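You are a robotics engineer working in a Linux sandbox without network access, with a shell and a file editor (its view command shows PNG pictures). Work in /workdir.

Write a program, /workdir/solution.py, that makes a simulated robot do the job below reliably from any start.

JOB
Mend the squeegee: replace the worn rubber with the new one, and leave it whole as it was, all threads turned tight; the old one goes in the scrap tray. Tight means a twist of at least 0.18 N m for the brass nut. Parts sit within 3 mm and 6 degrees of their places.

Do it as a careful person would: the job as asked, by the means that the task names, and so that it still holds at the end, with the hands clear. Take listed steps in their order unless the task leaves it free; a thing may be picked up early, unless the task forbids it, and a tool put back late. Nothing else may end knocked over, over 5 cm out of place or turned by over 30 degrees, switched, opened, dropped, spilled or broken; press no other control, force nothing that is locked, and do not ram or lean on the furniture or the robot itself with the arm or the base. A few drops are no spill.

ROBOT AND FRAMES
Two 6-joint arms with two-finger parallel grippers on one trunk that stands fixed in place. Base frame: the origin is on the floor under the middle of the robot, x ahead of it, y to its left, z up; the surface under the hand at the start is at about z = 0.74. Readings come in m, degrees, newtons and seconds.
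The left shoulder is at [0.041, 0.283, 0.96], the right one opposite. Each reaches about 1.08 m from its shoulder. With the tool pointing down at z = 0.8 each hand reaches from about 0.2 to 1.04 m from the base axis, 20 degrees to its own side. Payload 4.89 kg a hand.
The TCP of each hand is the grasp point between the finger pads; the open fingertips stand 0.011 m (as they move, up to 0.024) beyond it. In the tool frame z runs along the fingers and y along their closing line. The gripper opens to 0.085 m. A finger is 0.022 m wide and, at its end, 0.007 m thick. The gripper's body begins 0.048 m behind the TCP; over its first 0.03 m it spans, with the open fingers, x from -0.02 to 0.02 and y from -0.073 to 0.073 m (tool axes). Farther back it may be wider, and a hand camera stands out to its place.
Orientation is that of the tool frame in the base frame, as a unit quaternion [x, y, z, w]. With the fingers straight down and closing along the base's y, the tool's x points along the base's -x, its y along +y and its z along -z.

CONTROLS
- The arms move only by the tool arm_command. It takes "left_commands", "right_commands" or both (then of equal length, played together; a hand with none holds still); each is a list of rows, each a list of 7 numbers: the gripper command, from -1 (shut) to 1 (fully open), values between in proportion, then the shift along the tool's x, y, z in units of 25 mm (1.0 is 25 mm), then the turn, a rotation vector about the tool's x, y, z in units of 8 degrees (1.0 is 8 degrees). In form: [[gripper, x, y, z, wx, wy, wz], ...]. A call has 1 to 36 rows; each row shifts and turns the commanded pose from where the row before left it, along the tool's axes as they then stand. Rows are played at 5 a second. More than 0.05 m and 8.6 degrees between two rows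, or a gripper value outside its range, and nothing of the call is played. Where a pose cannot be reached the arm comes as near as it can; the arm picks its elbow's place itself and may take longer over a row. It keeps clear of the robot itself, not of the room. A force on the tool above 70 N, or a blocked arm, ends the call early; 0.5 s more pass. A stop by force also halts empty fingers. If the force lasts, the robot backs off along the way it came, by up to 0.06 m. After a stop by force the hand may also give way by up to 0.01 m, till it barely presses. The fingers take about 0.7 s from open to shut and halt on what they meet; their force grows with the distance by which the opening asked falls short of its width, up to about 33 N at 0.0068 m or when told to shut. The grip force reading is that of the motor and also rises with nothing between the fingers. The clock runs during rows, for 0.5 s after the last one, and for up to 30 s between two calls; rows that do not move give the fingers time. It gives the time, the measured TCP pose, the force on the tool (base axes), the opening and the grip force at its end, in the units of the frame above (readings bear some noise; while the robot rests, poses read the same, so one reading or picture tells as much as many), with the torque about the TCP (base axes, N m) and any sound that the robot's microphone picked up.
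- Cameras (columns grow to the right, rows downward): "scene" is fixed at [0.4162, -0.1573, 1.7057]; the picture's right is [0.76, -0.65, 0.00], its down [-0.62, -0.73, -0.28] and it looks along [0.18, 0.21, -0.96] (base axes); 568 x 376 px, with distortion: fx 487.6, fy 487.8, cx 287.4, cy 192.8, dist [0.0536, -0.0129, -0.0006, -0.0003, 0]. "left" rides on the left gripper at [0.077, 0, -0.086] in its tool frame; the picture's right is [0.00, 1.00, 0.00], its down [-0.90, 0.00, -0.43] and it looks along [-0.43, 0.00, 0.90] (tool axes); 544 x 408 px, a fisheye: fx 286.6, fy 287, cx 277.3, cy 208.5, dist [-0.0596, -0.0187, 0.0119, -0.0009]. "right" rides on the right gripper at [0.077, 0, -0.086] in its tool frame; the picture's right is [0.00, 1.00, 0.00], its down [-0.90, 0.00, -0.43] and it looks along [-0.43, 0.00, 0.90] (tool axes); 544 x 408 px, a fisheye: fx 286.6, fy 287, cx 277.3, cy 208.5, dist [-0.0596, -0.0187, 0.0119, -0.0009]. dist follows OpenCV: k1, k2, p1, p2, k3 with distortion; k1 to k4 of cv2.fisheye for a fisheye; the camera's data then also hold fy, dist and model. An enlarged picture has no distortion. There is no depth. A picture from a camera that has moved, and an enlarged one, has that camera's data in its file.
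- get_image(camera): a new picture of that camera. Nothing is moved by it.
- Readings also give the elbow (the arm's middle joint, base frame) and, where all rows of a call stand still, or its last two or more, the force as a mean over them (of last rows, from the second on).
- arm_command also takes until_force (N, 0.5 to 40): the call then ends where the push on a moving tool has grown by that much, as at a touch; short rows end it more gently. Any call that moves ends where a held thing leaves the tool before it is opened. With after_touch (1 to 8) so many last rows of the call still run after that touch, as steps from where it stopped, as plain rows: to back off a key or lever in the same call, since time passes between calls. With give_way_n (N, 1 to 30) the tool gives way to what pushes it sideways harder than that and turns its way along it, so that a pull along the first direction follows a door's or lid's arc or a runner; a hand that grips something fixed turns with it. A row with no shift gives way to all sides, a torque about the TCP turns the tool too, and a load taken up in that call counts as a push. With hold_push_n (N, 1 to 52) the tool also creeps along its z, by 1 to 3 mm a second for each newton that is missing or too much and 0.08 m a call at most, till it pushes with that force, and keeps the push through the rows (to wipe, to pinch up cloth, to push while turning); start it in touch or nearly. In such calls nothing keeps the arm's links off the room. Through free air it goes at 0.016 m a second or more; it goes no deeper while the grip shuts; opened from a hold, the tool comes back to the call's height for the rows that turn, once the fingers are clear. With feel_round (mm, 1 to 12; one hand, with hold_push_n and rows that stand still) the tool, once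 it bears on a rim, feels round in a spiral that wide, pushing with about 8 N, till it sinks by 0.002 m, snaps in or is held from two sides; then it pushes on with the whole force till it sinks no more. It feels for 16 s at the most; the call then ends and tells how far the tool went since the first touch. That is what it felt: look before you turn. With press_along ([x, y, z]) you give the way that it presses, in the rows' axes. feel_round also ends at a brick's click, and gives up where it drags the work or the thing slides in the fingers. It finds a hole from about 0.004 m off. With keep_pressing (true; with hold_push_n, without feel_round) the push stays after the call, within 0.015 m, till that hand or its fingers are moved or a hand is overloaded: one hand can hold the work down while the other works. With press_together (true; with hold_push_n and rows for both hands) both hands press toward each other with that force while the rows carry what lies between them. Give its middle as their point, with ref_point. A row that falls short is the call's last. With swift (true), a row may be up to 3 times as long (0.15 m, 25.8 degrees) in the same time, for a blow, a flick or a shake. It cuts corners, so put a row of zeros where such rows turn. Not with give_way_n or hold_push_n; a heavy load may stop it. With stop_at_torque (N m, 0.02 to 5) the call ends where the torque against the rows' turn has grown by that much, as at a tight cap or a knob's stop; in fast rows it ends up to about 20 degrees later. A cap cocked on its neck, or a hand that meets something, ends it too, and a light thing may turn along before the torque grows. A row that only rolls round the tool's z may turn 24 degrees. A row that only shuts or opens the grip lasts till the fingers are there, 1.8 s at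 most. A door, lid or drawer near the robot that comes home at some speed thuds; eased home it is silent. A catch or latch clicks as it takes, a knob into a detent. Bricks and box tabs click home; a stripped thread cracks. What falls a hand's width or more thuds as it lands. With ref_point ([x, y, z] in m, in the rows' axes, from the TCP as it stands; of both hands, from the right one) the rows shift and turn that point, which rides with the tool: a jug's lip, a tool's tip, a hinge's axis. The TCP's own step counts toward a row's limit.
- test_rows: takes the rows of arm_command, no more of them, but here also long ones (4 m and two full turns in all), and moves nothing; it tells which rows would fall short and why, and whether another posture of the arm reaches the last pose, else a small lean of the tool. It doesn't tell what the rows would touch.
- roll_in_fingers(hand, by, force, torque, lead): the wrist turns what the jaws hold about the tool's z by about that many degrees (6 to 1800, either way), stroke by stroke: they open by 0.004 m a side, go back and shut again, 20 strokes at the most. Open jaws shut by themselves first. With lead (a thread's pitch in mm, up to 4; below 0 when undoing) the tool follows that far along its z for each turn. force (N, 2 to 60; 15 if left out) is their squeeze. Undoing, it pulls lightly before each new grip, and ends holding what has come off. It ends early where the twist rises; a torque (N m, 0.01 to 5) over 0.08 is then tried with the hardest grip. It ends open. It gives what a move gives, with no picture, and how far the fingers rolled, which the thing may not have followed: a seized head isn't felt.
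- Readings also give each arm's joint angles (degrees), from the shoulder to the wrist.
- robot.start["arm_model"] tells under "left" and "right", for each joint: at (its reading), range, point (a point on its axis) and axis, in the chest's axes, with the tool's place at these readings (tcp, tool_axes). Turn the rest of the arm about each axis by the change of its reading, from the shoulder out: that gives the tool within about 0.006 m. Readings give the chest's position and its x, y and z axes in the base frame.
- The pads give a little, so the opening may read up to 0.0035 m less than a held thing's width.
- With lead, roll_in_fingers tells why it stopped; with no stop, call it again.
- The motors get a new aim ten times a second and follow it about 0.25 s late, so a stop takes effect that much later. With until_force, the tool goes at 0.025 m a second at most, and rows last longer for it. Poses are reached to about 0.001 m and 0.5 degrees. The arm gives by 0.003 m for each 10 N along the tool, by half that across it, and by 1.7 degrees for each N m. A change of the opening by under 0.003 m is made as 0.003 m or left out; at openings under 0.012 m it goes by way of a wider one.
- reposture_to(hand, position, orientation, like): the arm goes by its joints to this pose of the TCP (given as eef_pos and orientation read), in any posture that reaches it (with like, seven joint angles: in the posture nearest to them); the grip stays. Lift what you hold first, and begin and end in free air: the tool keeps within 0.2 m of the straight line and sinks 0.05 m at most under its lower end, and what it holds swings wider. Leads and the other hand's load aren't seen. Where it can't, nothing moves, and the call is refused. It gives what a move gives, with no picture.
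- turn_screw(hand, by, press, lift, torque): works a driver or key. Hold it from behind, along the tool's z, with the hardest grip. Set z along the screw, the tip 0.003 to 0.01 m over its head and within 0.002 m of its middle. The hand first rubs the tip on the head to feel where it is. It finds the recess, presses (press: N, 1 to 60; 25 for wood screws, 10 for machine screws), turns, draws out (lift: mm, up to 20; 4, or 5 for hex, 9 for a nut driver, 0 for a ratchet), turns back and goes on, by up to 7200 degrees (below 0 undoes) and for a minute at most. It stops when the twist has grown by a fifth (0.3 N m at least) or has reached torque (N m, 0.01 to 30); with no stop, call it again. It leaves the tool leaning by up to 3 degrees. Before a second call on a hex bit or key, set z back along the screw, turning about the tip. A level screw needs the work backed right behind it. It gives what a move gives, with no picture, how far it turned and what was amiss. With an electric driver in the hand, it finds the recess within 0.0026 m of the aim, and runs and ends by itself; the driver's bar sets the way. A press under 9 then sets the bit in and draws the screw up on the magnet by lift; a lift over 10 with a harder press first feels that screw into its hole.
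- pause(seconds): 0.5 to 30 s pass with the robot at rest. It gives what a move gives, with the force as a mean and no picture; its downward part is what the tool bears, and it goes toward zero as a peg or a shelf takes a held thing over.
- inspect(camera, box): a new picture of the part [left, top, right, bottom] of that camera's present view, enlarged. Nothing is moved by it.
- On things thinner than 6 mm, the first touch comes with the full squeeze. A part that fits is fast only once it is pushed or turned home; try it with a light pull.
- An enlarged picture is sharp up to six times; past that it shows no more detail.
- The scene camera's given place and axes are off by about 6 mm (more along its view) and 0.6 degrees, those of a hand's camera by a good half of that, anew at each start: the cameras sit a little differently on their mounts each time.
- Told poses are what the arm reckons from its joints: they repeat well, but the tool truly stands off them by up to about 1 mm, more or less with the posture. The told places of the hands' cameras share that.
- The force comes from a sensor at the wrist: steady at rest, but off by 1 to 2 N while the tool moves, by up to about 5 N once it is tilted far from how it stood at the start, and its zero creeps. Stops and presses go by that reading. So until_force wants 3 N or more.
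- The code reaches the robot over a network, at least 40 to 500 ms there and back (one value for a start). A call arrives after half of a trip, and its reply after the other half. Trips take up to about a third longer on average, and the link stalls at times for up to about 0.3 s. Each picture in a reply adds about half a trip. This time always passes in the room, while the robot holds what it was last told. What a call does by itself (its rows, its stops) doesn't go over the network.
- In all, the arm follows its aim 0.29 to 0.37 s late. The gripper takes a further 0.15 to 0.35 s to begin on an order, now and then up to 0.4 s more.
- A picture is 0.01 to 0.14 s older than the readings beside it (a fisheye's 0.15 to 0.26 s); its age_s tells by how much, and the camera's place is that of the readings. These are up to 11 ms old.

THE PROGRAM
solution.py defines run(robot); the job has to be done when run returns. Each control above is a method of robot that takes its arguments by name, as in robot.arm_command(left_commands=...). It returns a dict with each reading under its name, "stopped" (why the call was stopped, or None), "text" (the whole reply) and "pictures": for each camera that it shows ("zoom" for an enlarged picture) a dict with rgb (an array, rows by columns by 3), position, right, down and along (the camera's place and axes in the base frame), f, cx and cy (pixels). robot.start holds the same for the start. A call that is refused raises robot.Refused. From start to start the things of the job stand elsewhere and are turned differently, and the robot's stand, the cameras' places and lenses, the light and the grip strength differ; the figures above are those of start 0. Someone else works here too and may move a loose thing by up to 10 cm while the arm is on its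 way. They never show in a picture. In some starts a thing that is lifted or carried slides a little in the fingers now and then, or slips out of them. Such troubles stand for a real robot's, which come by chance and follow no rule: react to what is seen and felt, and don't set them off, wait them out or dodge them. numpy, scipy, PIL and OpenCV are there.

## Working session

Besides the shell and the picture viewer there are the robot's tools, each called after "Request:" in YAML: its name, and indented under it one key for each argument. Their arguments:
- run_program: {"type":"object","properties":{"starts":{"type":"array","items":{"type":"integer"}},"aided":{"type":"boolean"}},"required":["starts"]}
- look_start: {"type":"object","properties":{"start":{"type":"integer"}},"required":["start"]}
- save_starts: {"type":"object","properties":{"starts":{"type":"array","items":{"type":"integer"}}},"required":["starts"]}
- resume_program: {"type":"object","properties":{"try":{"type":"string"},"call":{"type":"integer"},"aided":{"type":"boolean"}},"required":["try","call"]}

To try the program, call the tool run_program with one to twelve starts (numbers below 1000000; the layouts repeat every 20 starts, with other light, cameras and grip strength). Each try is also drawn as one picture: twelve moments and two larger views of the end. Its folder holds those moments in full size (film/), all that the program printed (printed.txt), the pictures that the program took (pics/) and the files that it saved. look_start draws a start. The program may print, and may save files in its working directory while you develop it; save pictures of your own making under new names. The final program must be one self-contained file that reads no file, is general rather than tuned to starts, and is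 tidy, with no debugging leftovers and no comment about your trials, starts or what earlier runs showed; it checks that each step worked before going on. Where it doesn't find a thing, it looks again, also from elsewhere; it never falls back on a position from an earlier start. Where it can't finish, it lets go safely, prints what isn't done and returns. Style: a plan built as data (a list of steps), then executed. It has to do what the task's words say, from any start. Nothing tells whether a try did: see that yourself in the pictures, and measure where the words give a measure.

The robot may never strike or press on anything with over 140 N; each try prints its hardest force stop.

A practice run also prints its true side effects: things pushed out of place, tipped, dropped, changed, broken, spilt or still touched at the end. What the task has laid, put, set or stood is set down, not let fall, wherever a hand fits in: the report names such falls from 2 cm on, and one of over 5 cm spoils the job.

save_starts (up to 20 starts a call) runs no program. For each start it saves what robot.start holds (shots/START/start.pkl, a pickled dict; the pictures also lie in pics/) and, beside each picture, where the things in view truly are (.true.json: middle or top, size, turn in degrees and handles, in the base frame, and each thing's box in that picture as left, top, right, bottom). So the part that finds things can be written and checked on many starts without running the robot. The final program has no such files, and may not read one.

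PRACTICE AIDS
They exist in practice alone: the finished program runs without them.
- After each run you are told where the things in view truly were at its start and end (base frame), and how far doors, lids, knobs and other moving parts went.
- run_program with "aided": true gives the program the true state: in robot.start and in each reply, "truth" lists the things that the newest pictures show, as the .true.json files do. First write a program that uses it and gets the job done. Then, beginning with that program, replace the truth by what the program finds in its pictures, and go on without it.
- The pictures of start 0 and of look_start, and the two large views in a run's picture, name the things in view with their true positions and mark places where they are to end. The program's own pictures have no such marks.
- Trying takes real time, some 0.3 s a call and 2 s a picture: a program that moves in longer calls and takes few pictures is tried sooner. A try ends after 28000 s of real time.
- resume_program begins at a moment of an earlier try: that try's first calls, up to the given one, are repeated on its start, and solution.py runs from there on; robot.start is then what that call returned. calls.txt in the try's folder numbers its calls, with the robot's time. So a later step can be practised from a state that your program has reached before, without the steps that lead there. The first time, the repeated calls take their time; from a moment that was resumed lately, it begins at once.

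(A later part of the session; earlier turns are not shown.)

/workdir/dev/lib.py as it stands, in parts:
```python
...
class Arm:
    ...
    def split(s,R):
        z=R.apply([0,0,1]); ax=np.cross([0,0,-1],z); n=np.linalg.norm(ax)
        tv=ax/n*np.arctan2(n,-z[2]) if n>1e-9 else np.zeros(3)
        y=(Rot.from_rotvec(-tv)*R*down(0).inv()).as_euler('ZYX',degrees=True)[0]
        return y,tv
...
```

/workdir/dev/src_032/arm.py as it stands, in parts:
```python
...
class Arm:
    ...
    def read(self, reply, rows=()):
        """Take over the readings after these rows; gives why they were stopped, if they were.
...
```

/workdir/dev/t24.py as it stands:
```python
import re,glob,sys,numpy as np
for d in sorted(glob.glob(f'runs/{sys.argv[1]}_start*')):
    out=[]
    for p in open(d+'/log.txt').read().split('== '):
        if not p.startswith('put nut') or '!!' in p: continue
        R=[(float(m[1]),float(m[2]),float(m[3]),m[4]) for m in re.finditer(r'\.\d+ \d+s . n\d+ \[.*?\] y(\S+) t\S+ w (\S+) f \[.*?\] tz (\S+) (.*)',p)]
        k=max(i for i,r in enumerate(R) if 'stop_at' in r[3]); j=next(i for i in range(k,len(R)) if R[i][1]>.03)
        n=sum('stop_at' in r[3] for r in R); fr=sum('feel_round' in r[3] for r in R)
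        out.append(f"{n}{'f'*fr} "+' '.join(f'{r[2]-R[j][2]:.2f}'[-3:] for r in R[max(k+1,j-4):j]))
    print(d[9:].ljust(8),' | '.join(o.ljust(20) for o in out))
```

```bash
cd /workdir && awk '/== lift the worn/{f++} /== let go/{if(f)exit} f' runs/032_start45/log.txt | cut -c1-150 | tail -42
```

```text
== lift the worn rubber off (call 219, 516s)
   .220 519s l n6 [0.6894 0.0599 0.9283] y-90.4 t0.2 w 0.0849 f [-0.3, 0.0, 0.0] tz 0.0   
  search worn rubber v[29] [0.7401 0.056  0.7587] y-89.9 t4.8 col 0.73 edg 0.67 
  refine worn rubber v[29] [0.7401 0.0565 0.7588] y-90.0 t0.0 col 0.73 edg 0.53 
   .222 522s l n6 [0.7403 0.0557 0.8522] y-64.9 t0.2 w 0.0849 f [-0.4, 0.0, 0.5] tz 0.01   
  search worn rubber v[29, 30] [0.739  0.0566 0.7617] y-89.9 t2.3 col 0.72 edg 0.57 
  refine worn rubber v[29, 30] [0.7388 0.0597 0.7634] y-90.0 t0.0 col 0.76 edg 0.68 
   .224 526s l n6 [0.7391 0.1913 0.8527] y-90.1 t4.1 w 0.0156 f [-0.4, -0.1, 0.5] tz 0.02   
   .225 529s l n13 [0.7399 0.1877 0.8036] y-90.1 t4.1 w 0.0156 f [-0.7, -0.1, 0.5] tz 0.01 {'until_force': 4}  
   .226 531s l n5 [0.7393 0.1871 0.7909] y-90.6 t4.1 w 0.0156 f [-0.6, 0.0, 0.5] tz 0.01 {'until_force': 4}  
   .227 533s l n8 [0.7393 0.1872 0.788 ] y-90.6 t4.1 w 0.0156 f [-0.5, -0.1, 1.3] tz 0.01 {'until_force': 3} STOP6 (left force on the tool changed by 
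   .228 534s l n3 [0.7394 0.1872 0.789 ] y-90.6 t4.1 w 0.0156 f [-0.5, 0.0, 0.4] tz 0.02   
   .229 538s r n15 [ 0.7384 -0.0703  0.8525] y90.1 t4.1 w 0.0161 f [-0.4, -0.6, 0.4] tz -0.03   
   .230 541s r n13 [ 0.7388 -0.0669  0.8038] y90.1 t4.1 w 0.0161 f [-0.2, 0.3, 2.0] tz -0.01 {'until_force': 4}  
   .231 543s r n5 [ 0.7379 -0.0661  0.7908] y90.1 t3.9 w 0.0161 f [-0.1, 0.5, 1.6] tz -0.02 {'until_force': 4}  
   .232 545s r n8 [ 0.7388 -0.0667  0.7878] y90.1 t3.9 w 0.0161 f [0.6, 0.4, 1.5] tz 0.0 {'until_force': 3} STOP7 (right force on the tool changed b 
   .233 546s r n3 [ 0.7388 -0.0668  0.7885] y90.1 t3.9 w 0.0161 f [0.8, 0.5, 0.9] tz -0.01   
   .234 548s l n5 [0.7391 0.1839 0.7892] y-90.6 t4.1 w 0.0156 f [-0.6, 0.4, 0.2] tz 0.01   
   .234 548s r n5 [ 0.7383 -0.0638  0.7888] y90.1 t3.9 w 0.0161 f [-0.5, 0.3, 1.2] tz -0.04   
   .235 550s l n4 [0.7392 0.1826 0.7893] y-90.5 t4.1 w 0.0156 f [-0.4, 1.5, 0.4] tz 0.02   
   .235 550s r n4 [ 0.7383 -0.0624  0.7888] y90.1 t3.9 w 0.0161 f [-0.1, -1.2, 1.1] tz -0.03   
   .236 551s l n4 [0.7392 0.1826 0.7892] y-90.5 t4.1 w 0.0161 f [-0.2, 1.6, 0.1] tz 0.03   
   .236 551s r n4 [ 0.739  -0.0622  0.7888] y90.1 t3.8 w 0.0161 f [-0.2, -1.8, 0.7] tz -0.02   
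   .237 553s l n4 [0.7395 0.1819 0.789 ] y-90.5 t4.1 w 0.0161 f [0.1, 3.3, 0.0] tz 0.05   
   .237 553s r n4 [ 0.7388 -0.0612  0.7886] y90.1 t3.7 w 0.0161 f [0.0, -3.6, 0.8] tz 0.0   
   .238 554s l n4 [0.7393 0.1814 0.789 ] y-90.4 t3.8 w 0.0161 f [0.4, 5.9, 0.1] tz 0.09   
   .238 554s r n4 [ 0.7394 -0.0611  0.7883] y90.2 t3.6 w 0.0161 f [-0.2, -6.4, 1.1] tz 0.03   
   .239 556s l n4 [0.7398 0.1811 0.789 ] y-90.3 t3.7 w 0.0161 f [-0.1, 8.7, 0.3] tz 0.1   
   .239 556s r n4 [ 0.7393 -0.0611  0.7884] y90.1 t3.6 w 0.0161 f [0.2, -8.4, 1.4] tz 0.03   
   .240 556s l n4 [0.7396 0.1808 0.7889] y-90.3 t3.6 w 0.0161 f [0.0, 1.0, 0.8] tz 0.04  STOP1 (right force on the tool passed it ['stops so far: 1, t
   .240 556s r n4 [ 0.7394 -0.0593  0.7922] y90.1 t3.6 w 0.0161 f [0.5, 4.4, 7.0] tz 0.02  STOP1 (right force on the tool passed it ['stops so far: 1,
   .241 558s l n29 [0.74   0.1816 0.7884] y-90.3 t3.4 w 0.0161 f [-0.1, 0.4, 0.8] tz 0.02 {'until_force': 4} STOP3 (right force on the tool changed b 
   .241 558s r n29 [ 0.7398 -0.0605  0.7923] y90.1 t4.1 w 0.0161 f [0.1, 0.8, 2.5] tz -0.03 {'until_force': 4} STOP3 (right force on the tool changed 
   .242 560s l n8 [0.7404 0.1897 0.7881] y-90.3 t3.4 w 0.0156 f [-0.5, -0.3, -0.1] tz 0.01   ['stops so far: 1, the hardest at 70 N']
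   .242 560s r n8 [ 0.74   -0.0695  0.7924] y90.0 t3.6 w 0.0161 f [-0.2, 0.5, 1.0] tz -0.03   ['stops so far: 1, the hardest at 70 N']
   .243 562s l n7 [0.74   0.1899 0.8683] y-90.3 t3.4 w 0.0161 f [-0.5, -0.4, 0.1] tz -0.01   ['stops so far: 1, the hardest at 70 N']
   .243 562s r n7 [ 0.7396 -0.0694  0.872 ] y90.0 t3.6 w 0.0161 f [0.0, 0.0, 1.4] tz -0.04   ['stops so far: 1, the hardest at 70 N']
!! FAILED Failed('the hands were stopped: stopped in row 1 (right hand): the force on the tool passed its limit at 70 N (the readings are from after t
```

```bash
cd /workdir && cat > /tmp/q.py <<'EOF'
import re,glob,numpy as np
for name in ('clamp bar','worn rubber'):
  rows=[]
  for d in sorted(glob.glob('/workdir/runs/0[23][2579]_start*')):
    if '022_' in d: continue
    for p in open(d+'/log.txt').read().split('== '):
        if not p.startswith('lift the '+name) or '!!' in p: continue
        L=re.findall(r'\.(\d+) \d+s l n(\d+) \[(.*?)\].*? f \[(.*?)\].*\n   \.\1 \d+s r n\d+ \[(.*?)\].*? f \[(.*?)\]',p)
        if not L: continue
        f=[(int(n),(float(a.split(',')[1])-float(b.split(',')[1]))/2,float(pl.split()[2]),float(pr.split()[2])) for _,n,pl,a,pr,b in L]
        rows.append([f[-6][1],f[-5][1],f[-4][1],f[-3][1],len(f)-5])
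  r=np.array(rows); print(name,len(r))
  for k,t in enumerate(('before','raised','moved','lowered','steps')): print('  ',t,np.percentile(r[:,k],[0,5,50,95,100]).round(1))
  print('   drop',np.percentile(r[:,0]-r[:,1:3].min(1),[0,5,50,95,100]).round(1))
EOF
python /tmp/q.py; python dev/t24.py 032 | cut -c1-90
```

```text
clamp bar 48
   before [ 9.6 10.2 11.6 13.  13.6]
   raised [ 9.2  9.8 10.8 12.8 13.1]
   moved [ 8.6  8.8 10.4 12.5 13.2]
   lowered [-0.2 -0.   0.8  1.6  2.3]
   steps [5. 6. 6. 7. 7.]
   drop [-0.5  0.2  1.2  2.4  3.5]
worn rubber 48
   before [ 9.8 10.  12.1 14.5 15.4]
   raised [ 9.4  9.8 12.  14.2 14.4]
   moved [ 8.4  9.1 11.2 13.7 15. ]
   lowered [-0.1  0.1  0.8  1.6  1.9]
   steps [6.  6.  6.5 7.  8. ]
   drop [-2.2 -2.1  0.9  2.8  3.4]
start44  12f .16 .24 .35 .32  | 13f .14 .20 .32 .35  | 12f .28 .15 .32 .37 
start45  12 .20 .30 .25 .47   | 12f .21 .19 .33 .39  | 12 .21 .28 .38 .33  
start46  13f .22 .27 .39 .37  | 13f .05 .18 .42 .48  | 13f .05 .19 .39 .40 
start47  13f .27 .26 .30 .31  | 13 .00 .03 .32 .54   | 13f .31 .29 .42 .39 
start48  12 .27 .22 .35 .36   | 12f .25 .28 .34 .46  | 12 .25 .27 .36 .34  
start49  12f .30 .22 .33 .42  | 13 .00 .01 .31 .47   | 13 .08 .13 .30 .35  
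start50  12f .23 .30 .39 .47  | 12 .31 .27 .31 .53   | 12 .22 .25 .41 .46  
start51  12 .26 .25 .39 .36   | 13f .02 .09 .38 .50  | 12 .29 .37 .49      
start52  13 .21 .24 .30 .34   | 13f .44 .31 .38 .51  | 13 .30 .21 .36 .42  
start53  13 .26 .23 .33 .32   | 13f .01 .05 .36 .46  | 13f .03 .09 .36 .50 
start54  13f .38 .26 .44 .40  | 13 .02 .17 .37 .34   | 12 .25 .23 .29 .40  
start55  13 .02 .18 .40 .41   | 13f .32 .28 .31 .31  | 13 .23 .29 .30 .32  
```

```bash
cd /workdir && ls && cat build.sh && cat src/job.py
```

```text
build.sh
dev
pics
runs
shots
solution.py
src
start0
v
#!/bin/bash
# build.sh [extra files...]: concatenates the sources into solution.py
cd /workdir; cat src/{head,geometry,shapes,vision,arm,bench,job}.py "$@" > solution.py; python -c "import solution" && wc -l solution.py


# ---------------------------------------------------------------- the steps

SEARCH_PLACES = [(0.66, 0.0), (0.66, 0.25), (0.66, -0.25), (0.45, 0.0), (0.45, 0.3), (0.45, -0.3), (0.8, 0.0)]
STACK_ROW = 0.075  # the bar and the worn rubber wait in front of the cradle
SEAT_GAP = 0.0015  # a strip that is felt this near its seat lies flat
RUB = [(1, 0), (-1, 0), (0, 1), (0, -1), (1, 1), (-1, 1), (1, -1), (-1, -1), (0, 0)]
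THREAD = 0.006  # how far a nut travels on its stud
FIRST_WING_ANGLE = 28  # started at this angle to the bar, a nut ends with its wings about along it
CENTRING = 0.00007  # how far the hand gives way per newton that a nut pulls it aside
TIGHT = 0.3  # N m, well over the 0.18 asked for


class Job(Bench):
    """The steps of the plan. Each begins with a look, so it can be tried again from any state."""

    def find_squeegee(self):
        for x, y in SEARCH_PLACES:
            lookout = level([x, y, BAR_HEIGHT + 0.2])
            self.use(lookout).jaws = OPEN
            views = self.look_from(lookout)
            seeds = scatter(SQUEEGEE, views[0], np.array([x, y, BAR_HEIGHT]), 0.3, self.rng)
            fit = search(SQUEEGEE, views, seeds, ON_BOARD, self.rng)
            if fit.colour > GOOD_COLOUR and fit.edges > 0.25:
                self.frames = {arm: fit.pose for arm in self.arms}
                return
        raise Failed('the squeegee is not to be seen')

    def measure_squeegee(self, side):
        """View it from three sides and touch its bar; that also tells how this hand's camera sits."""
        arm = self.switch(next(arm for arm in self.arms if arm.side == side))
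        arm.jaws, rough, sightings = OPEN, self.squeegee, []
        ahead = arm.neutral(rough) + wrap(heading(rough) - arm.neutral(rough), 90)
        for turn, height in ((0, 0.14), (90, 0.09), (0, 0.075), (-90, 0.075)):
            views = self.look_from(level(raised(rough, height)[:3, 3], ahead + turn), placed(rough, 0.01 * UP))
            rough = self.fit_near(SQUEEGEE, views[:1], rough, (0.005, 0.004, 0, 0, 0, 1)).pose
            starts = rough @ frame(grid(np.linspace(-0.008, 0.008, 5), 0, 0))
            fit = best_fit(SQUEEGEE, views, starts, (0.003, 0.003, 0.004, 0.5, 0.5, 1), 0.003)
            require(fit.colour > GOOD_COLOUR and fit.edges > 0.4, 'the squeegee is not clearly seen')
            sightings.append((views, fit.pose))
        _, rough, _ = calibrate(sightings, rough)
        rough = raised(rough, self.feel(rough @ frame([STUD_X[2] / 2, 0, 0]), 0.012))
        mount, squeegee, error = calibrate(sightings, rough)
        require(error < 0.0005, 'the views of the squeegee do not agree')
        arm.mount, arm.board_colour, self.frames[arm] = mount, sightings[2][0][0].board, squeegee
        self.places = {BAR: SEATS[BAR], WORN: SEATS[WORN], **dict(enumerate(frame(grid(STUD_X, 0, 0))))}

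    def find_part(self, part):
        self.note(part, next(self.sightings(level(self.squeegee[:3, 3]), part))[1])

    def measure_studs(self, views):
        for steps in (np.linspace(-0.003, 0.003, 5), np.linspace(-0.009, 0.009, 11)):
            starts = self.squeegee @ frame(grid(steps, steps, 0))
            fit = best_fit(STUDS, views, starts, (0.0015, 0.0015, 0.0003, 0, 0, 0.7), 0.0015)
            if fit.edges > 0.7:
                break
        require(fit.edges > 0.5, 'the studs are not clearly seen')
        self.update_squeegee(fit.pose)

    def nut_on_stud(self, number):
        """The pose of the nut on this stud, or None if the stud is seen bare."""
        stud = self.at(STUD_X[number], 0, 0)
        views, nut = self.see_nut(stud)
        if nut is not None and tilt(nut) < 45 and np.linalg.norm((nut - stud)[:2, 3]) < 0.009:
            return nut
        self.measure_studs(views)
        return None

    def wound_up(self, pose, direction):
        """The pose or its half turn, whichever leaves the wrist room for a long stroke."""
        return pose if -150 <= direction * self.arm.wrist(pose) < 30 else pose @ HALF_TURN

    def strokes(self, direction, **stops):
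        """Turn the nut between the fingers by half turns, anticlockwise for direction 1.

        Yields after each, with the nut still held: its height, and whether a stop ended the stroke.
        """
        arm = self.arm
        height = self.height(arm.aim) - NUT_GRIP
        for _ in range(24):
            arm.jaws, angle = SHUT, 90 * direction - arm.wrist(arm.aim)
            rise = np.clip(height + PITCH * angle / 360, 0, max(THREAD, height)) - height
            stopped = arm.play([arm.row(), *arm.roll_rows(angle, rise)], **stops)
            require(abs(arm.width - HUB_WIDTH) < 0.003, 'the nut is not between the fingers')
            height += rise
            yield height, stopped
            axis = np.append((arm.aim[:3, 3] + CENTRING * arm.force)[:2], self.squeegee[2, 3] + height + NUT_GRIP)
            back = -180 * direction if direction * arm.wrist(arm.aim) > 30 else 0
            arm.jaws = NUT_OPENING
            arm.play([arm.row(), *arm.rows(arm.aim, level(axis, heading(arm.aim))), *arm.roll_rows(back)])
            arm.tare()
        raise Failed('the nut turns without end')

    def grip_on_stud(self, nut, direction):
        nut = raised(nut, -self.height(nut)) if self.height(nut) < 0.001 else nut
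        grip = self.wound_up(raised(nut, NUT_GRIP), direction)
        require(self.reach(grip, NUT_OPENING, slack=0.001), 'the fingers do not get round the nut')

    def comes_free(self):
        """Try the held nut with a light pull."""
        arm, held = self.arm, self.arm.aim
        arm.move(raised(held, 0.003))
        if arm.force[2] > -1.5:
            return True
        arm.move(held)
        return False

    def take_nut_off(self, number):
        arm = self.use(self.squeegee)
        nut = self.nut_on_stud(number)
        if nut is not None:
            self.grip_on_stud(nut, 1)
            strokes_at_top = 0
            for height, _ in self.strokes(1):
                strokes_at_top += height > THREAD - 0.0002
                if strokes_at_top > 1 and self.comes_free():
                    break
            nut = arm.pose @ frame(-NUT_GRIP * UP)
            wait = facing(self.at(STUD_X[number], NUT_ROW, BOARD), nut)
            self.take(number, nut, HUB_WIDTH, nut[2, 3], home=wait)
            self.carry(raised(wait, self.height(self.load_pose()) - BOARD))
            self.lower_load(wait)
            self.release()
        self.waiting_nut(number)

    def holes(self, strip, pose):
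        """The lower ends of a strip's outer holes, in the squeegee's axes."""
        ends = grid([STUD_X[0], STUD_X[2]], -strip.hole_offset, -strip.thickness / 2)
        return placed(np.linalg.inv(self.squeegee) @ pose, ends)

    def on_studs(self, strip, pose):
        x, y, z = self.holes(strip, pose).T
        return np.hypot(np.abs(x) - STUD_X[2], y).max() < 0.004 and z.max() < STUD_TOP - 0.004

    def flank(self, arm, strip):
        """Set a hand's fingers beside one end of a seated strip; gives the way toward the strip."""
        squeegee, opening = self.frames[arm], 0.016
        end = np.sign(squeegee[1, 0] * arm.shoulder[1])
        corner = squeegee @ level([end * (HALF_LENGTH + 0.004), strip.hole_offset, CRADLE_TOP], 90 + 90 * end)
        touching = corner @ frame(turn=[0, -4, 0]) @ frame([-0.011, 0, fingertip(opening)])
        require(self.reach(raised(touching, 0.004), opening, arm=arm) and arm.push(raised(touching, -0.004), 3, 0.001),
                "the cradle's end is not where it was seen")
        arm.move(raised(arm.aim, max(0.0015, SEATS[strip][2, 3] - 0.002 - CRADLE_TOP)))
        arm.tare()
        return corner[:3, 0]

    def lift_by_ends(self, strip):
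        """The handle's ridge leaves no room for a finger, so both hands take a strip off by its ends."""
        def squeeze():
            return np.array([-arm.force @ way for arm, way in zip(self.arms, inward)])

        inward = np.array([self.flank(arm, strip) for arm in self.arms])
        rise = CLEARANCE + strip.thickness / 2 - SEATS[strip][2, 3]
        try:
            move_both(self.arms, 0.003 * inward, 0.002)
            for _ in range(10):
                if squeeze().mean() < 10:
                    move_both(self.arms, 0.001 * inward * (squeeze() < squeeze().min() + 3)[:, None], 0.002)
            for shift, stride in ((rise * UP, 0.003), ((STACK_ROW - strip.hole_offset) * self.squeegee[:3, 1], 0.01)):
                require(squeeze().min() > 5, f'the hands have no hold on the {strip.name}')
                move_both(self.arms, [shift, shift], stride)
            self.places[strip] = frame([0, STACK_ROW, strip.rest])
        finally:
            move_both(self.arms, [-0.052 * UP] * 2, 0.002, until_force=4)
            move_both(self.arms, -0.008 * inward, 0.002)
            move_both(self.arms, [0.08 * UP] * 2, 0.02)

    def lay_strip(self, strip, pose, goal, margin):
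        """Take a strip and lay it down, either way round, within a margin of the height of a goal."""
        arm = self.arm
        pose = arm.easiest(pose)
        goal = min(goal, goal @ HALF_TURN, key=lambda end: abs(arm.wrist(end)) + abs(arm.wrist(end) - arm.wrist(pose)))
        self.pick_strip(strip, pose, goal)
        self.carry(raised(goal, CLEARANCE + strip.thickness / 2 - self.height(goal)))
        require(self.lower_load(goal) < margin, f'the {strip.name} does not go down')
        self.release()

    def take_strip_off(self, strip):
        self.use(self.squeegee)
        if self.on_studs(strip, self.locate(strip)):
            self.lift_by_ends(strip)
            self.use(self.squeegee)
            require(not self.on_studs(strip, self.locate(strip)), f'the {strip.name} is still on the studs')
        if self.places[strip][1, 3] < STACK_ROW / 2 and abs(self.places[strip][0, 3]) < HALF_LENGTH:
            self.lay_strip(strip, self.where(strip), self.at(0, STACK_ROW, strip.rest), 0.015)

    def put_on_studs(self, strip):
        """Measure the studs from beside them and the held strip over them, then slide it down."""
        arm, seat = self.arm, SEATS[strip]
        over = CLEARANCE + strip.thickness / 2 - seat[2, 3]
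        ahead = np.sign(self.hand_for(self.squeegee @ seat)[:3, 0] @ self.squeegee[:3, 0])
        for x, y in ((0, 0), (0, 0), (0, 0.001), (0, -0.001), (0.001, 0), (-0.001, 0)):
            self.carry(self.at(0.015 * ahead, 0.065, seat[2, 3] + over), turned_by=0.35)
            studs = placed(self.squeegee, [[STUD_X[0] * ahead, 0, 0.005], [0, 0, 0.005]])
            self.measure_studs(arm.look(*studs))
            goal = self.at(x, y, 0) @ seat
            self.carry(raised(goal, over))
            self.regard_load(strip.squeezed(arm.width), (0.004, 0.001, 0.002, 1.5, 2, 0.7),
                             [STUD_X[0] * ahead, -strip.hole_offset, 0], [0, -strip.hole_offset, 0])
            arm.settle(self.hand_for(raised(goal, over)))
            lowest = max(0.0, RIDGE_TOP + BITE - seat[2, 3] - strip.thickness / 2)
            if self.lower_load(raised(goal, lowest)) < 0.008:
                return self.release()
            arm.move(self.hand_for(raised(goal, over)), stride=0.005)
        raise Failed(f'the {strip.name} does not go onto the studs')

    def press_down(self, spot, margin):
        """Press a strip down to a spot and rub it round if it hangs on a stud; gives the gap that is left."""
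        arm = self.arm
        gap = self.feel(spot, margin, force=6)
        if gap < SEAT_GAP:
            return gap
        before = arm.place[2]
        corners = [frame(0.002 * np.array([x, y, 0])) @ arm.aim for x, y in RUB]
        rub = [row for leg in zip([arm.aim, *corners], corners) for row in arm.rows(*leg, count=2)]
        arm.play(rub + [arm.row()] * 4, hold_push_n=6)
        return gap - before + arm.place[2]

    def fit_strip(self, strip):
        self.use(self.where(strip), self.squeegee)
        pose, goal = self.locate(strip), self.squeegee @ SEATS[strip]
        if not self.on_studs(strip, pose):
            self.pick_strip(strip, pose if strip.hole_offset else facing(pose, goal), goal)
            self.put_on_studs(strip)
            pose = self.locate(strip)
            require(self.on_studs(strip, pose), f'the {strip.name} does not lie on the studs')
        top = SEATS[strip][2, 3] + strip.thickness / 2
        for x, _, z in sorted(self.holes(strip, pose), key=lambda hole: -hole[2]):
            gap = self.press_down(self.at(x / 2, 0, top), max(z + strip.thickness - top, 0) + 0.005)
        require(abs(gap) < SEAT_GAP, f'the {strip.name} does not lie flat in its seat')

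    @staticmethod
    def in_tray(pose, tray):
        corners = placed(np.linalg.inv(tray) @ pose, WORN.corners)
        return np.all(np.abs(corners[:, :2]) < np.add(TRAY_INSIDE, 0.002)) and corners[:, 2].max() < -0.007

    def scrap_worn(self):
        self.use(self.where(WORN), self.where(TRAY))
        tray, pose = self.locate(TRAY), self.locate(WORN)
        if not self.in_tray(pose, tray):
            self.lay_strip(WORN, pose, raised(tray, WORN.thickness / 2 - TRAY_DEPTH), 0.005)
            require(self.in_tray(self.locate(WORN), self.locate(TRAY)), 'the worn rubber does not lie in the tray')

    def start_nut(self, number):
        """Set a loose nut on its stud, feeling round till it sinks over the tip."""
        arm = self.arm
        self.pick_nut(number)
        goal = self.at(STUD_X[number], 0, THREAD, FIRST_WING_ANGLE)
        goal = arm.easiest(self.hand_for(goal)) @ self.load.grasp
        self.carry(raised(goal, self.height(self.load_pose()) - THREAD))
        picked = self.load.grasp
        self.regard_load(NUT.shape, (0.002, 0.0007, 0.002, 1, 4, 6), 0.01 * UP)
        seen = self.load.grasp
        require(gap_between(picked, seen, hub()) < 0.0025 and tilt(seen) < 5, 'the nut has slid in the fingers')
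        self.load = self.load._replace(grasp=raised(upright(seen), picked[2, 3] - seen[2, 3]))
        arm.settle(self.hand_for(raised(goal, CLEARANCE - THREAD)))
        if 0.001 < self.lower_load(goal) < 0.005:
            arm.play([arm.row()] * 3, hold_push_n=6, feel_round=3)
        require(abs(self.height(self.load_pose()) - THREAD) < 0.0015, 'the nut does not go onto the stud')
        self.release()

    def snug(self):
        """Go on in small steps till the twist, read at rest, is enough twice or plenty once; false if it stays low."""
        arm, twists = self.arm, []
        while arm.wrist(arm.aim) > -155 and (len(twists) < 8 or max(twists[-2:]) > 0.08):
            arm.play(arm.roll_rows(-5) + [arm.row()] * 2)
            twists.append(arm.twist)
            if twists[-1] > 1.5 * TIGHT or len(twists) > 1 and min(twists[-2:]) > TIGHT:
                return True
        return False

    def put_nut_on(self, number):
        arm = self.use(self.squeegee)
        nut = self.nut_on_stud(number)
        if nut is None:
            self.start_nut(number)
            nut = self.nut_on_stud(number)
        require(nut is not None, 'the nut does not stay on the stud')
        self.grip_on_stud(nut, -1)
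        if self.height(nut) > THREAD - 0.002:
            arm.set_jaws(SHUT)
            arm.move(raised(arm.aim, -0.001))
        for _, stopped in self.strokes(-1, stop_at_torque=0.1):
            if stopped and self.snug():
                break
        arm.set_jaws(NUT_OPENING)
        self.release()
        nut = self.nut_on_stud(number)
        require(nut is not None, 'the nut is not on the stud')
        if self.height(nut) > THREAD / 2:
            self.take_nut_off(number)
            raise Failed('the nut jammed high on the stud')
        self.note(number, nut)

    def recover(self):
        self.let_go()
        if all(arm.board_colour is not None for arm in self.arms):
            self.refind_squeegee()

    def withdraw(self):
        for arm in self.arms:
            self.park(arm)


# ---------------------------------------------------------------- the plan

Step = namedtuple('Step', 'title action arguments')

PLAN = [
    Step('find the squeegee', Job.find_squeegee, ()),
    *(Step(f'measure it with the {side} hand', Job.measure_squeegee, (side,)) for side in ('left', 'right')),
    *(Step(f'find the {part.name}', Job.find_part, (part,)) for part in (NEW, TRAY)),
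    *(Step(f'take nut {number + 1} off', Job.take_nut_off, (number,)) for number in (0, 1, 2)),
    *(Step(f'lift the {strip.name} off', Job.take_strip_off, (strip,)) for strip in (BAR, WORN)),
    Step('lay the worn rubber in the scrap tray', Job.scrap_worn, ()),
    *(Step(f'put the {strip.name} on the studs', Job.fit_strip, (strip,)) for strip in (NEW, BAR)),
    *(Step(f'put nut {number + 1} on and turn it tight', Job.put_nut_on, (number,)) for number in (1, 0, 2)),
]
ATTEMPTS = 6


def attempt(robot, title, action, *arguments):
    """Run an action; true if it worked, else it says why not. A fit with nothing to go by is a ValueError."""
    try:
        action(*arguments)
    except (Failed, robot.Refused, ValueError) as failure:
        print(f'{title}: {failure}')
        return False
    return True


def run(robot):
    job = Job(robot)
    for index, step in enumerate(PLAN):
        for failures in range(ATTEMPTS):
            job.stuck = failures > 1
            if attempt(robot, step.title, step.action, job, *step.arguments):
                break
            attempt(robot, 'let go and look again', job.recover)
        else:
            print('Not done:', '; '.join(left.title for left in PLAN[index:]))
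            break
    else:
        print('Done: the squeegee has its new rubber, its nuts are tight and the worn rubber is in the tray.')
    attempt(robot, 'withdraw', job.withdraw)
```

```bash
cd /workdir && ls runs | tail -14 && ls runs/*032_start45* | head -20; grep -n "stopped\|force" runs/*032_start45*/log.txt | head -5; cat src/arm.py
```

```text
030_start39
031_start34
032_start44
032_start45
032_start46
032_start47
032_start48
032_start49
032_start50
032_start51
032_start52
032_start53
032_start54
032_start55
calls.txt
film
film.png
log.txt
pics
printed.txt
solution.py
state0000.txt
state0003.txt
state0019.txt
state0036.txt
state0038.txt
state0042.txt
state0093.txt
state0141.txt
state0189.txt
state0219.txt
state0243.txt
state0249.txt
state0282.txt
20:   .17 31s l n7 [0.7288 0.0225 0.8279] y-90.6 t0.1 w 0.0 f [-0.1, 0.2, 0.2] tz 0.01 {'until_force': 4}  
21:   .18 33s l n5 [0.7288 0.0225 0.8154] y-90.6 t0.1 w 0.0 f [0.2, -0.2, 0.4] tz 0.03 {'until_force': 4}  
22:   .19 36s l n25 [0.7286 0.0227 0.8027] y-90.6 t0.1 w 0.0 f [-0.1, 0.2, 1.0] tz 0.02 {'until_force': 3} STOP16 (left force on the tool changed b 
40:   .34 71s r n7 [0.7288 0.0225 0.8272] y89.8 t0.4 w 0.0 f [-0.2, 0.4, 0.6] tz -0.03 {'until_force': 4}  
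41:   .35 73s r n4 [0.7288 0.0227 0.8157] y89.8 t0.3 w 0.0 f [0.4, -0.4, 1.0] tz 0.0 {'until_force': 4}  


# ---------------------------------------------------------------- moving

FLIP = np.diag([-1.0, 1.0, -1.0, 1.0])
ROW_UNITS = np.array([0.025, 0.025, 0.025, 8, 8, 8])
PLAY = np.array([0.001, 0.001, 0.001, 0.6, 0.6, 0.6])  # how nearly the arm reaches its commanded pose
OPEN = 0.085
SHUT = 0.0


class Failed(Exception):
    """A step did not work out; the text says what was seen or felt."""


def require(condition, complaint):
    if not condition:
        raise Failed(complaint)


class Arm:
    """One arm with its gripper and camera.

    `pose` is measured and `aim` is commanded. Both are the tool's, flipped upright: a level pose
    means fingers straight down and closing along y, with the camera on the -x side.
    """

    def __init__(self, robot, side):
        self.robot, self.side = robot, side
        self.shoulder = np.array([0.06, 0.42 if side == 'left' else -0.42])
        self.mount, self.board_colour = np.zeros(6), None
        self.aim, self.zero = np.eye(4), np.zeros((2, 3))
        self.read(robot.start)
        self.jaws = self.width

    def read(self, reply, rows=()):
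        """Take over the readings after these rows; gives why they were stopped, if they were.

        Rows are relative and the commanded pose is never told, so it is reckoned from the rows and
        drawn toward the measured pose.
        """
        turn = Rotation.from_quat(reply[self.side + '_orientation']).as_rotvec(degrees=True)
        self.pose = frame(reply[self.side + '_eef_pos'], turn) @ FLIP
        self.place = self.pose[:3, 3]
        self.width = reply[self.side + '_width']
        self.wrench = np.array([reply[self.side + '_ft_force'], reply[self.side + '_ft_torque']])
        for row in rows:
            self.aim = nudged(self.aim @ FLIP, row[1:] * ROW_UNITS) @ FLIP
        doubt = np.clip(offset_between(self.pose, self.aim), -PLAY, PLAY)
        self.aim = nudged(self.pose, doubt / 2) if rows and not reply['stopped'] else self.pose
        return reply['stopped']

    def tare(self):
        self.zero = self.wrench @ self.pose[:3, :3]

    @property
    def force(self):
        return self.wrench[0] - self.pose[:3, :3] @ self.zero[0]

    @property
    def twist(self):
        return self.wrench[1] @ self.pose[:3, 2] - self.zero[1, 2]

    def distance(self, pose):
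        return np.linalg.norm(pose[:2, 3] - self.shoulder)

    def neutral(self, pose):
        """The heading at which the wrist stands in the middle of its range, at the place of this pose."""
        x, y = pose[:2, 3] - self.shoulder
        return np.degrees(np.arctan2(y, x) + np.sign(self.shoulder[1]) * 0.134 / np.hypot(x, y))

    def wrist(self, pose):
        """How far the wrist is turned from its middle in this pose."""
        return wrap(heading(frame(turn=-leaning(pose)) @ pose) - self.neutral(pose))

    def easiest(self, pose):
        """The pose or its half turn, whichever the wrist takes more easily."""
        return min(pose, pose @ HALF_TURN, key=lambda option: abs(self.wrist(option)))

    def row(self, shift=(0, 0, 0), turn=(0, 0, 0)):
        return [min(2 * self.jaws / OPEN - 1, 1.0), *(np.append(shift, turn) / ROW_UNITS).tolist()]

    def rows(self, start, goal, stride=0.03, count=1):
        """Rows for a straight move that never winds the wrist past its stop."""
        ends = np.array([[*pose[:3, 3], *leaning(pose), self.neutral(pose) + self.wrist(pose)]
                         for pose in (start, goal)])
        change = ends[1] - ends[0]
        count = int(np.ceil(max(count, np.linalg.norm(change[:3]) / stride, np.linalg.norm(change[3:]) / 8)))
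        way = np.linspace(*ends, count + 1)
        poses = frame(way[:, :3], way[:, 3:6]) @ frame(turn=way[:, 6:] * UP) @ FLIP
        return [self.row(*offset_between(*step).reshape(2, 3)) for step in zip(poses, poses[1:])]

    def roll_rows(self, angle, rise=0.0):
        """Rows that turn the hand about its own axis, anticlockwise as seen from above."""
        count = max(1, int(np.ceil(abs(angle) / 23)))
        return [self.row(-rise / count * UP, -angle / count * UP)] * count

    def play(self, rows, **stops):
        """Play rows; true if one of the given stops ended them. Any other stop is a failure."""
        for first in range(0, len(rows), 36):
            batch = rows[first:first + 36]
            stopped = self.read(self.robot.arm_command(**{self.side + '_commands': batch}, **stops), batch)
            if stopped:
                require(stops and 'left the tool' not in stopped, f'the {self.side} hand was stopped: {stopped}')
                return True
        return False

    def move(self, *goals, stride=0.03):
        legs = zip([self.aim, *goals], goals)
        self.play([row for leg in legs for row in self.rows(*leg, stride)] + [self.row()] * 2)

    def push(self, goal, force, stride):
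        """Go toward a pose; true if a touch ended the move."""
        return self.play(self.rows(self.aim, goal, stride), until_force=force)

    def settle(self, goal):
        """Get closer to a pose than one move does. The arm ignores tiny steps, so each try makes a hop."""
        self.move(goal)
        for _ in range(4):
            if np.linalg.norm(self.place[:2] - goal[:2, 3]) > 0.0004:
                self.move(raised(goal, 0.003), goal)
        require(np.linalg.norm(self.place - goal[:3, 3]) < 0.002, f'the {self.side} hand does not reach its aim')

    def travel(self, goal, height):
        """Go to a pose, crossing over at no less than a height."""
        over = [raised(pose, height - pose[2, 3]) for pose in (self.aim, goal) if pose[2, 3] < height - 0.002]
        self.move(*over, goal, stride=0.035)

    def set_jaws(self, width):
        self.jaws = width
        self.play([self.row()])

    def look(self, *details):
        """The camera's view, followed by enlarged views round the given points."""
        picture = self.robot.get_image(camera=self.side)['pictures'][self.side]
        wide = View(picture, self.mount, self.pose @ FLIP, self.width, self.board_colour)
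        views, size = [wide], wide.image.shape[1::-1]
        for point in details:
            half = np.clip(picture['f'] * 0.035 / np.linalg.norm(point - picture['position']), 45, 100)
            middle = np.clip(wide.project(point), half, np.subtract(size, half))
            box = [int(value) for value in (*(middle - half), *(middle + half))]
            zoom = self.robot.inspect(camera=self.side, box=box)['pictures']['zoom']
            views.append(View(zoom, self.mount, self.pose @ FLIP, self.width, wide.board))
        return views


def move_both(arms, shifts, stride, **stops):
    """Shift both hands in step; true if one of the given stops ended it."""
    count = max(1, np.linalg.norm(shifts, axis=1).max() / stride)
    rows = [arm.rows(arm.aim, frame(shift) @ arm.aim, 1.0, count) + [arm.row()] * 3 for arm, shift in zip(arms, shifts)]
    reply = arms[0].robot.arm_command(**{arm.side + '_commands': own for arm, own in zip(arms, rows)}, **stops)
    for arm, own in zip(arms, rows):
        arm.read(reply, own)
    require(stops or not reply['stopped'], f"the hands were stopped: {reply['stopped']}")
    return bool(reply['stopped'])
```

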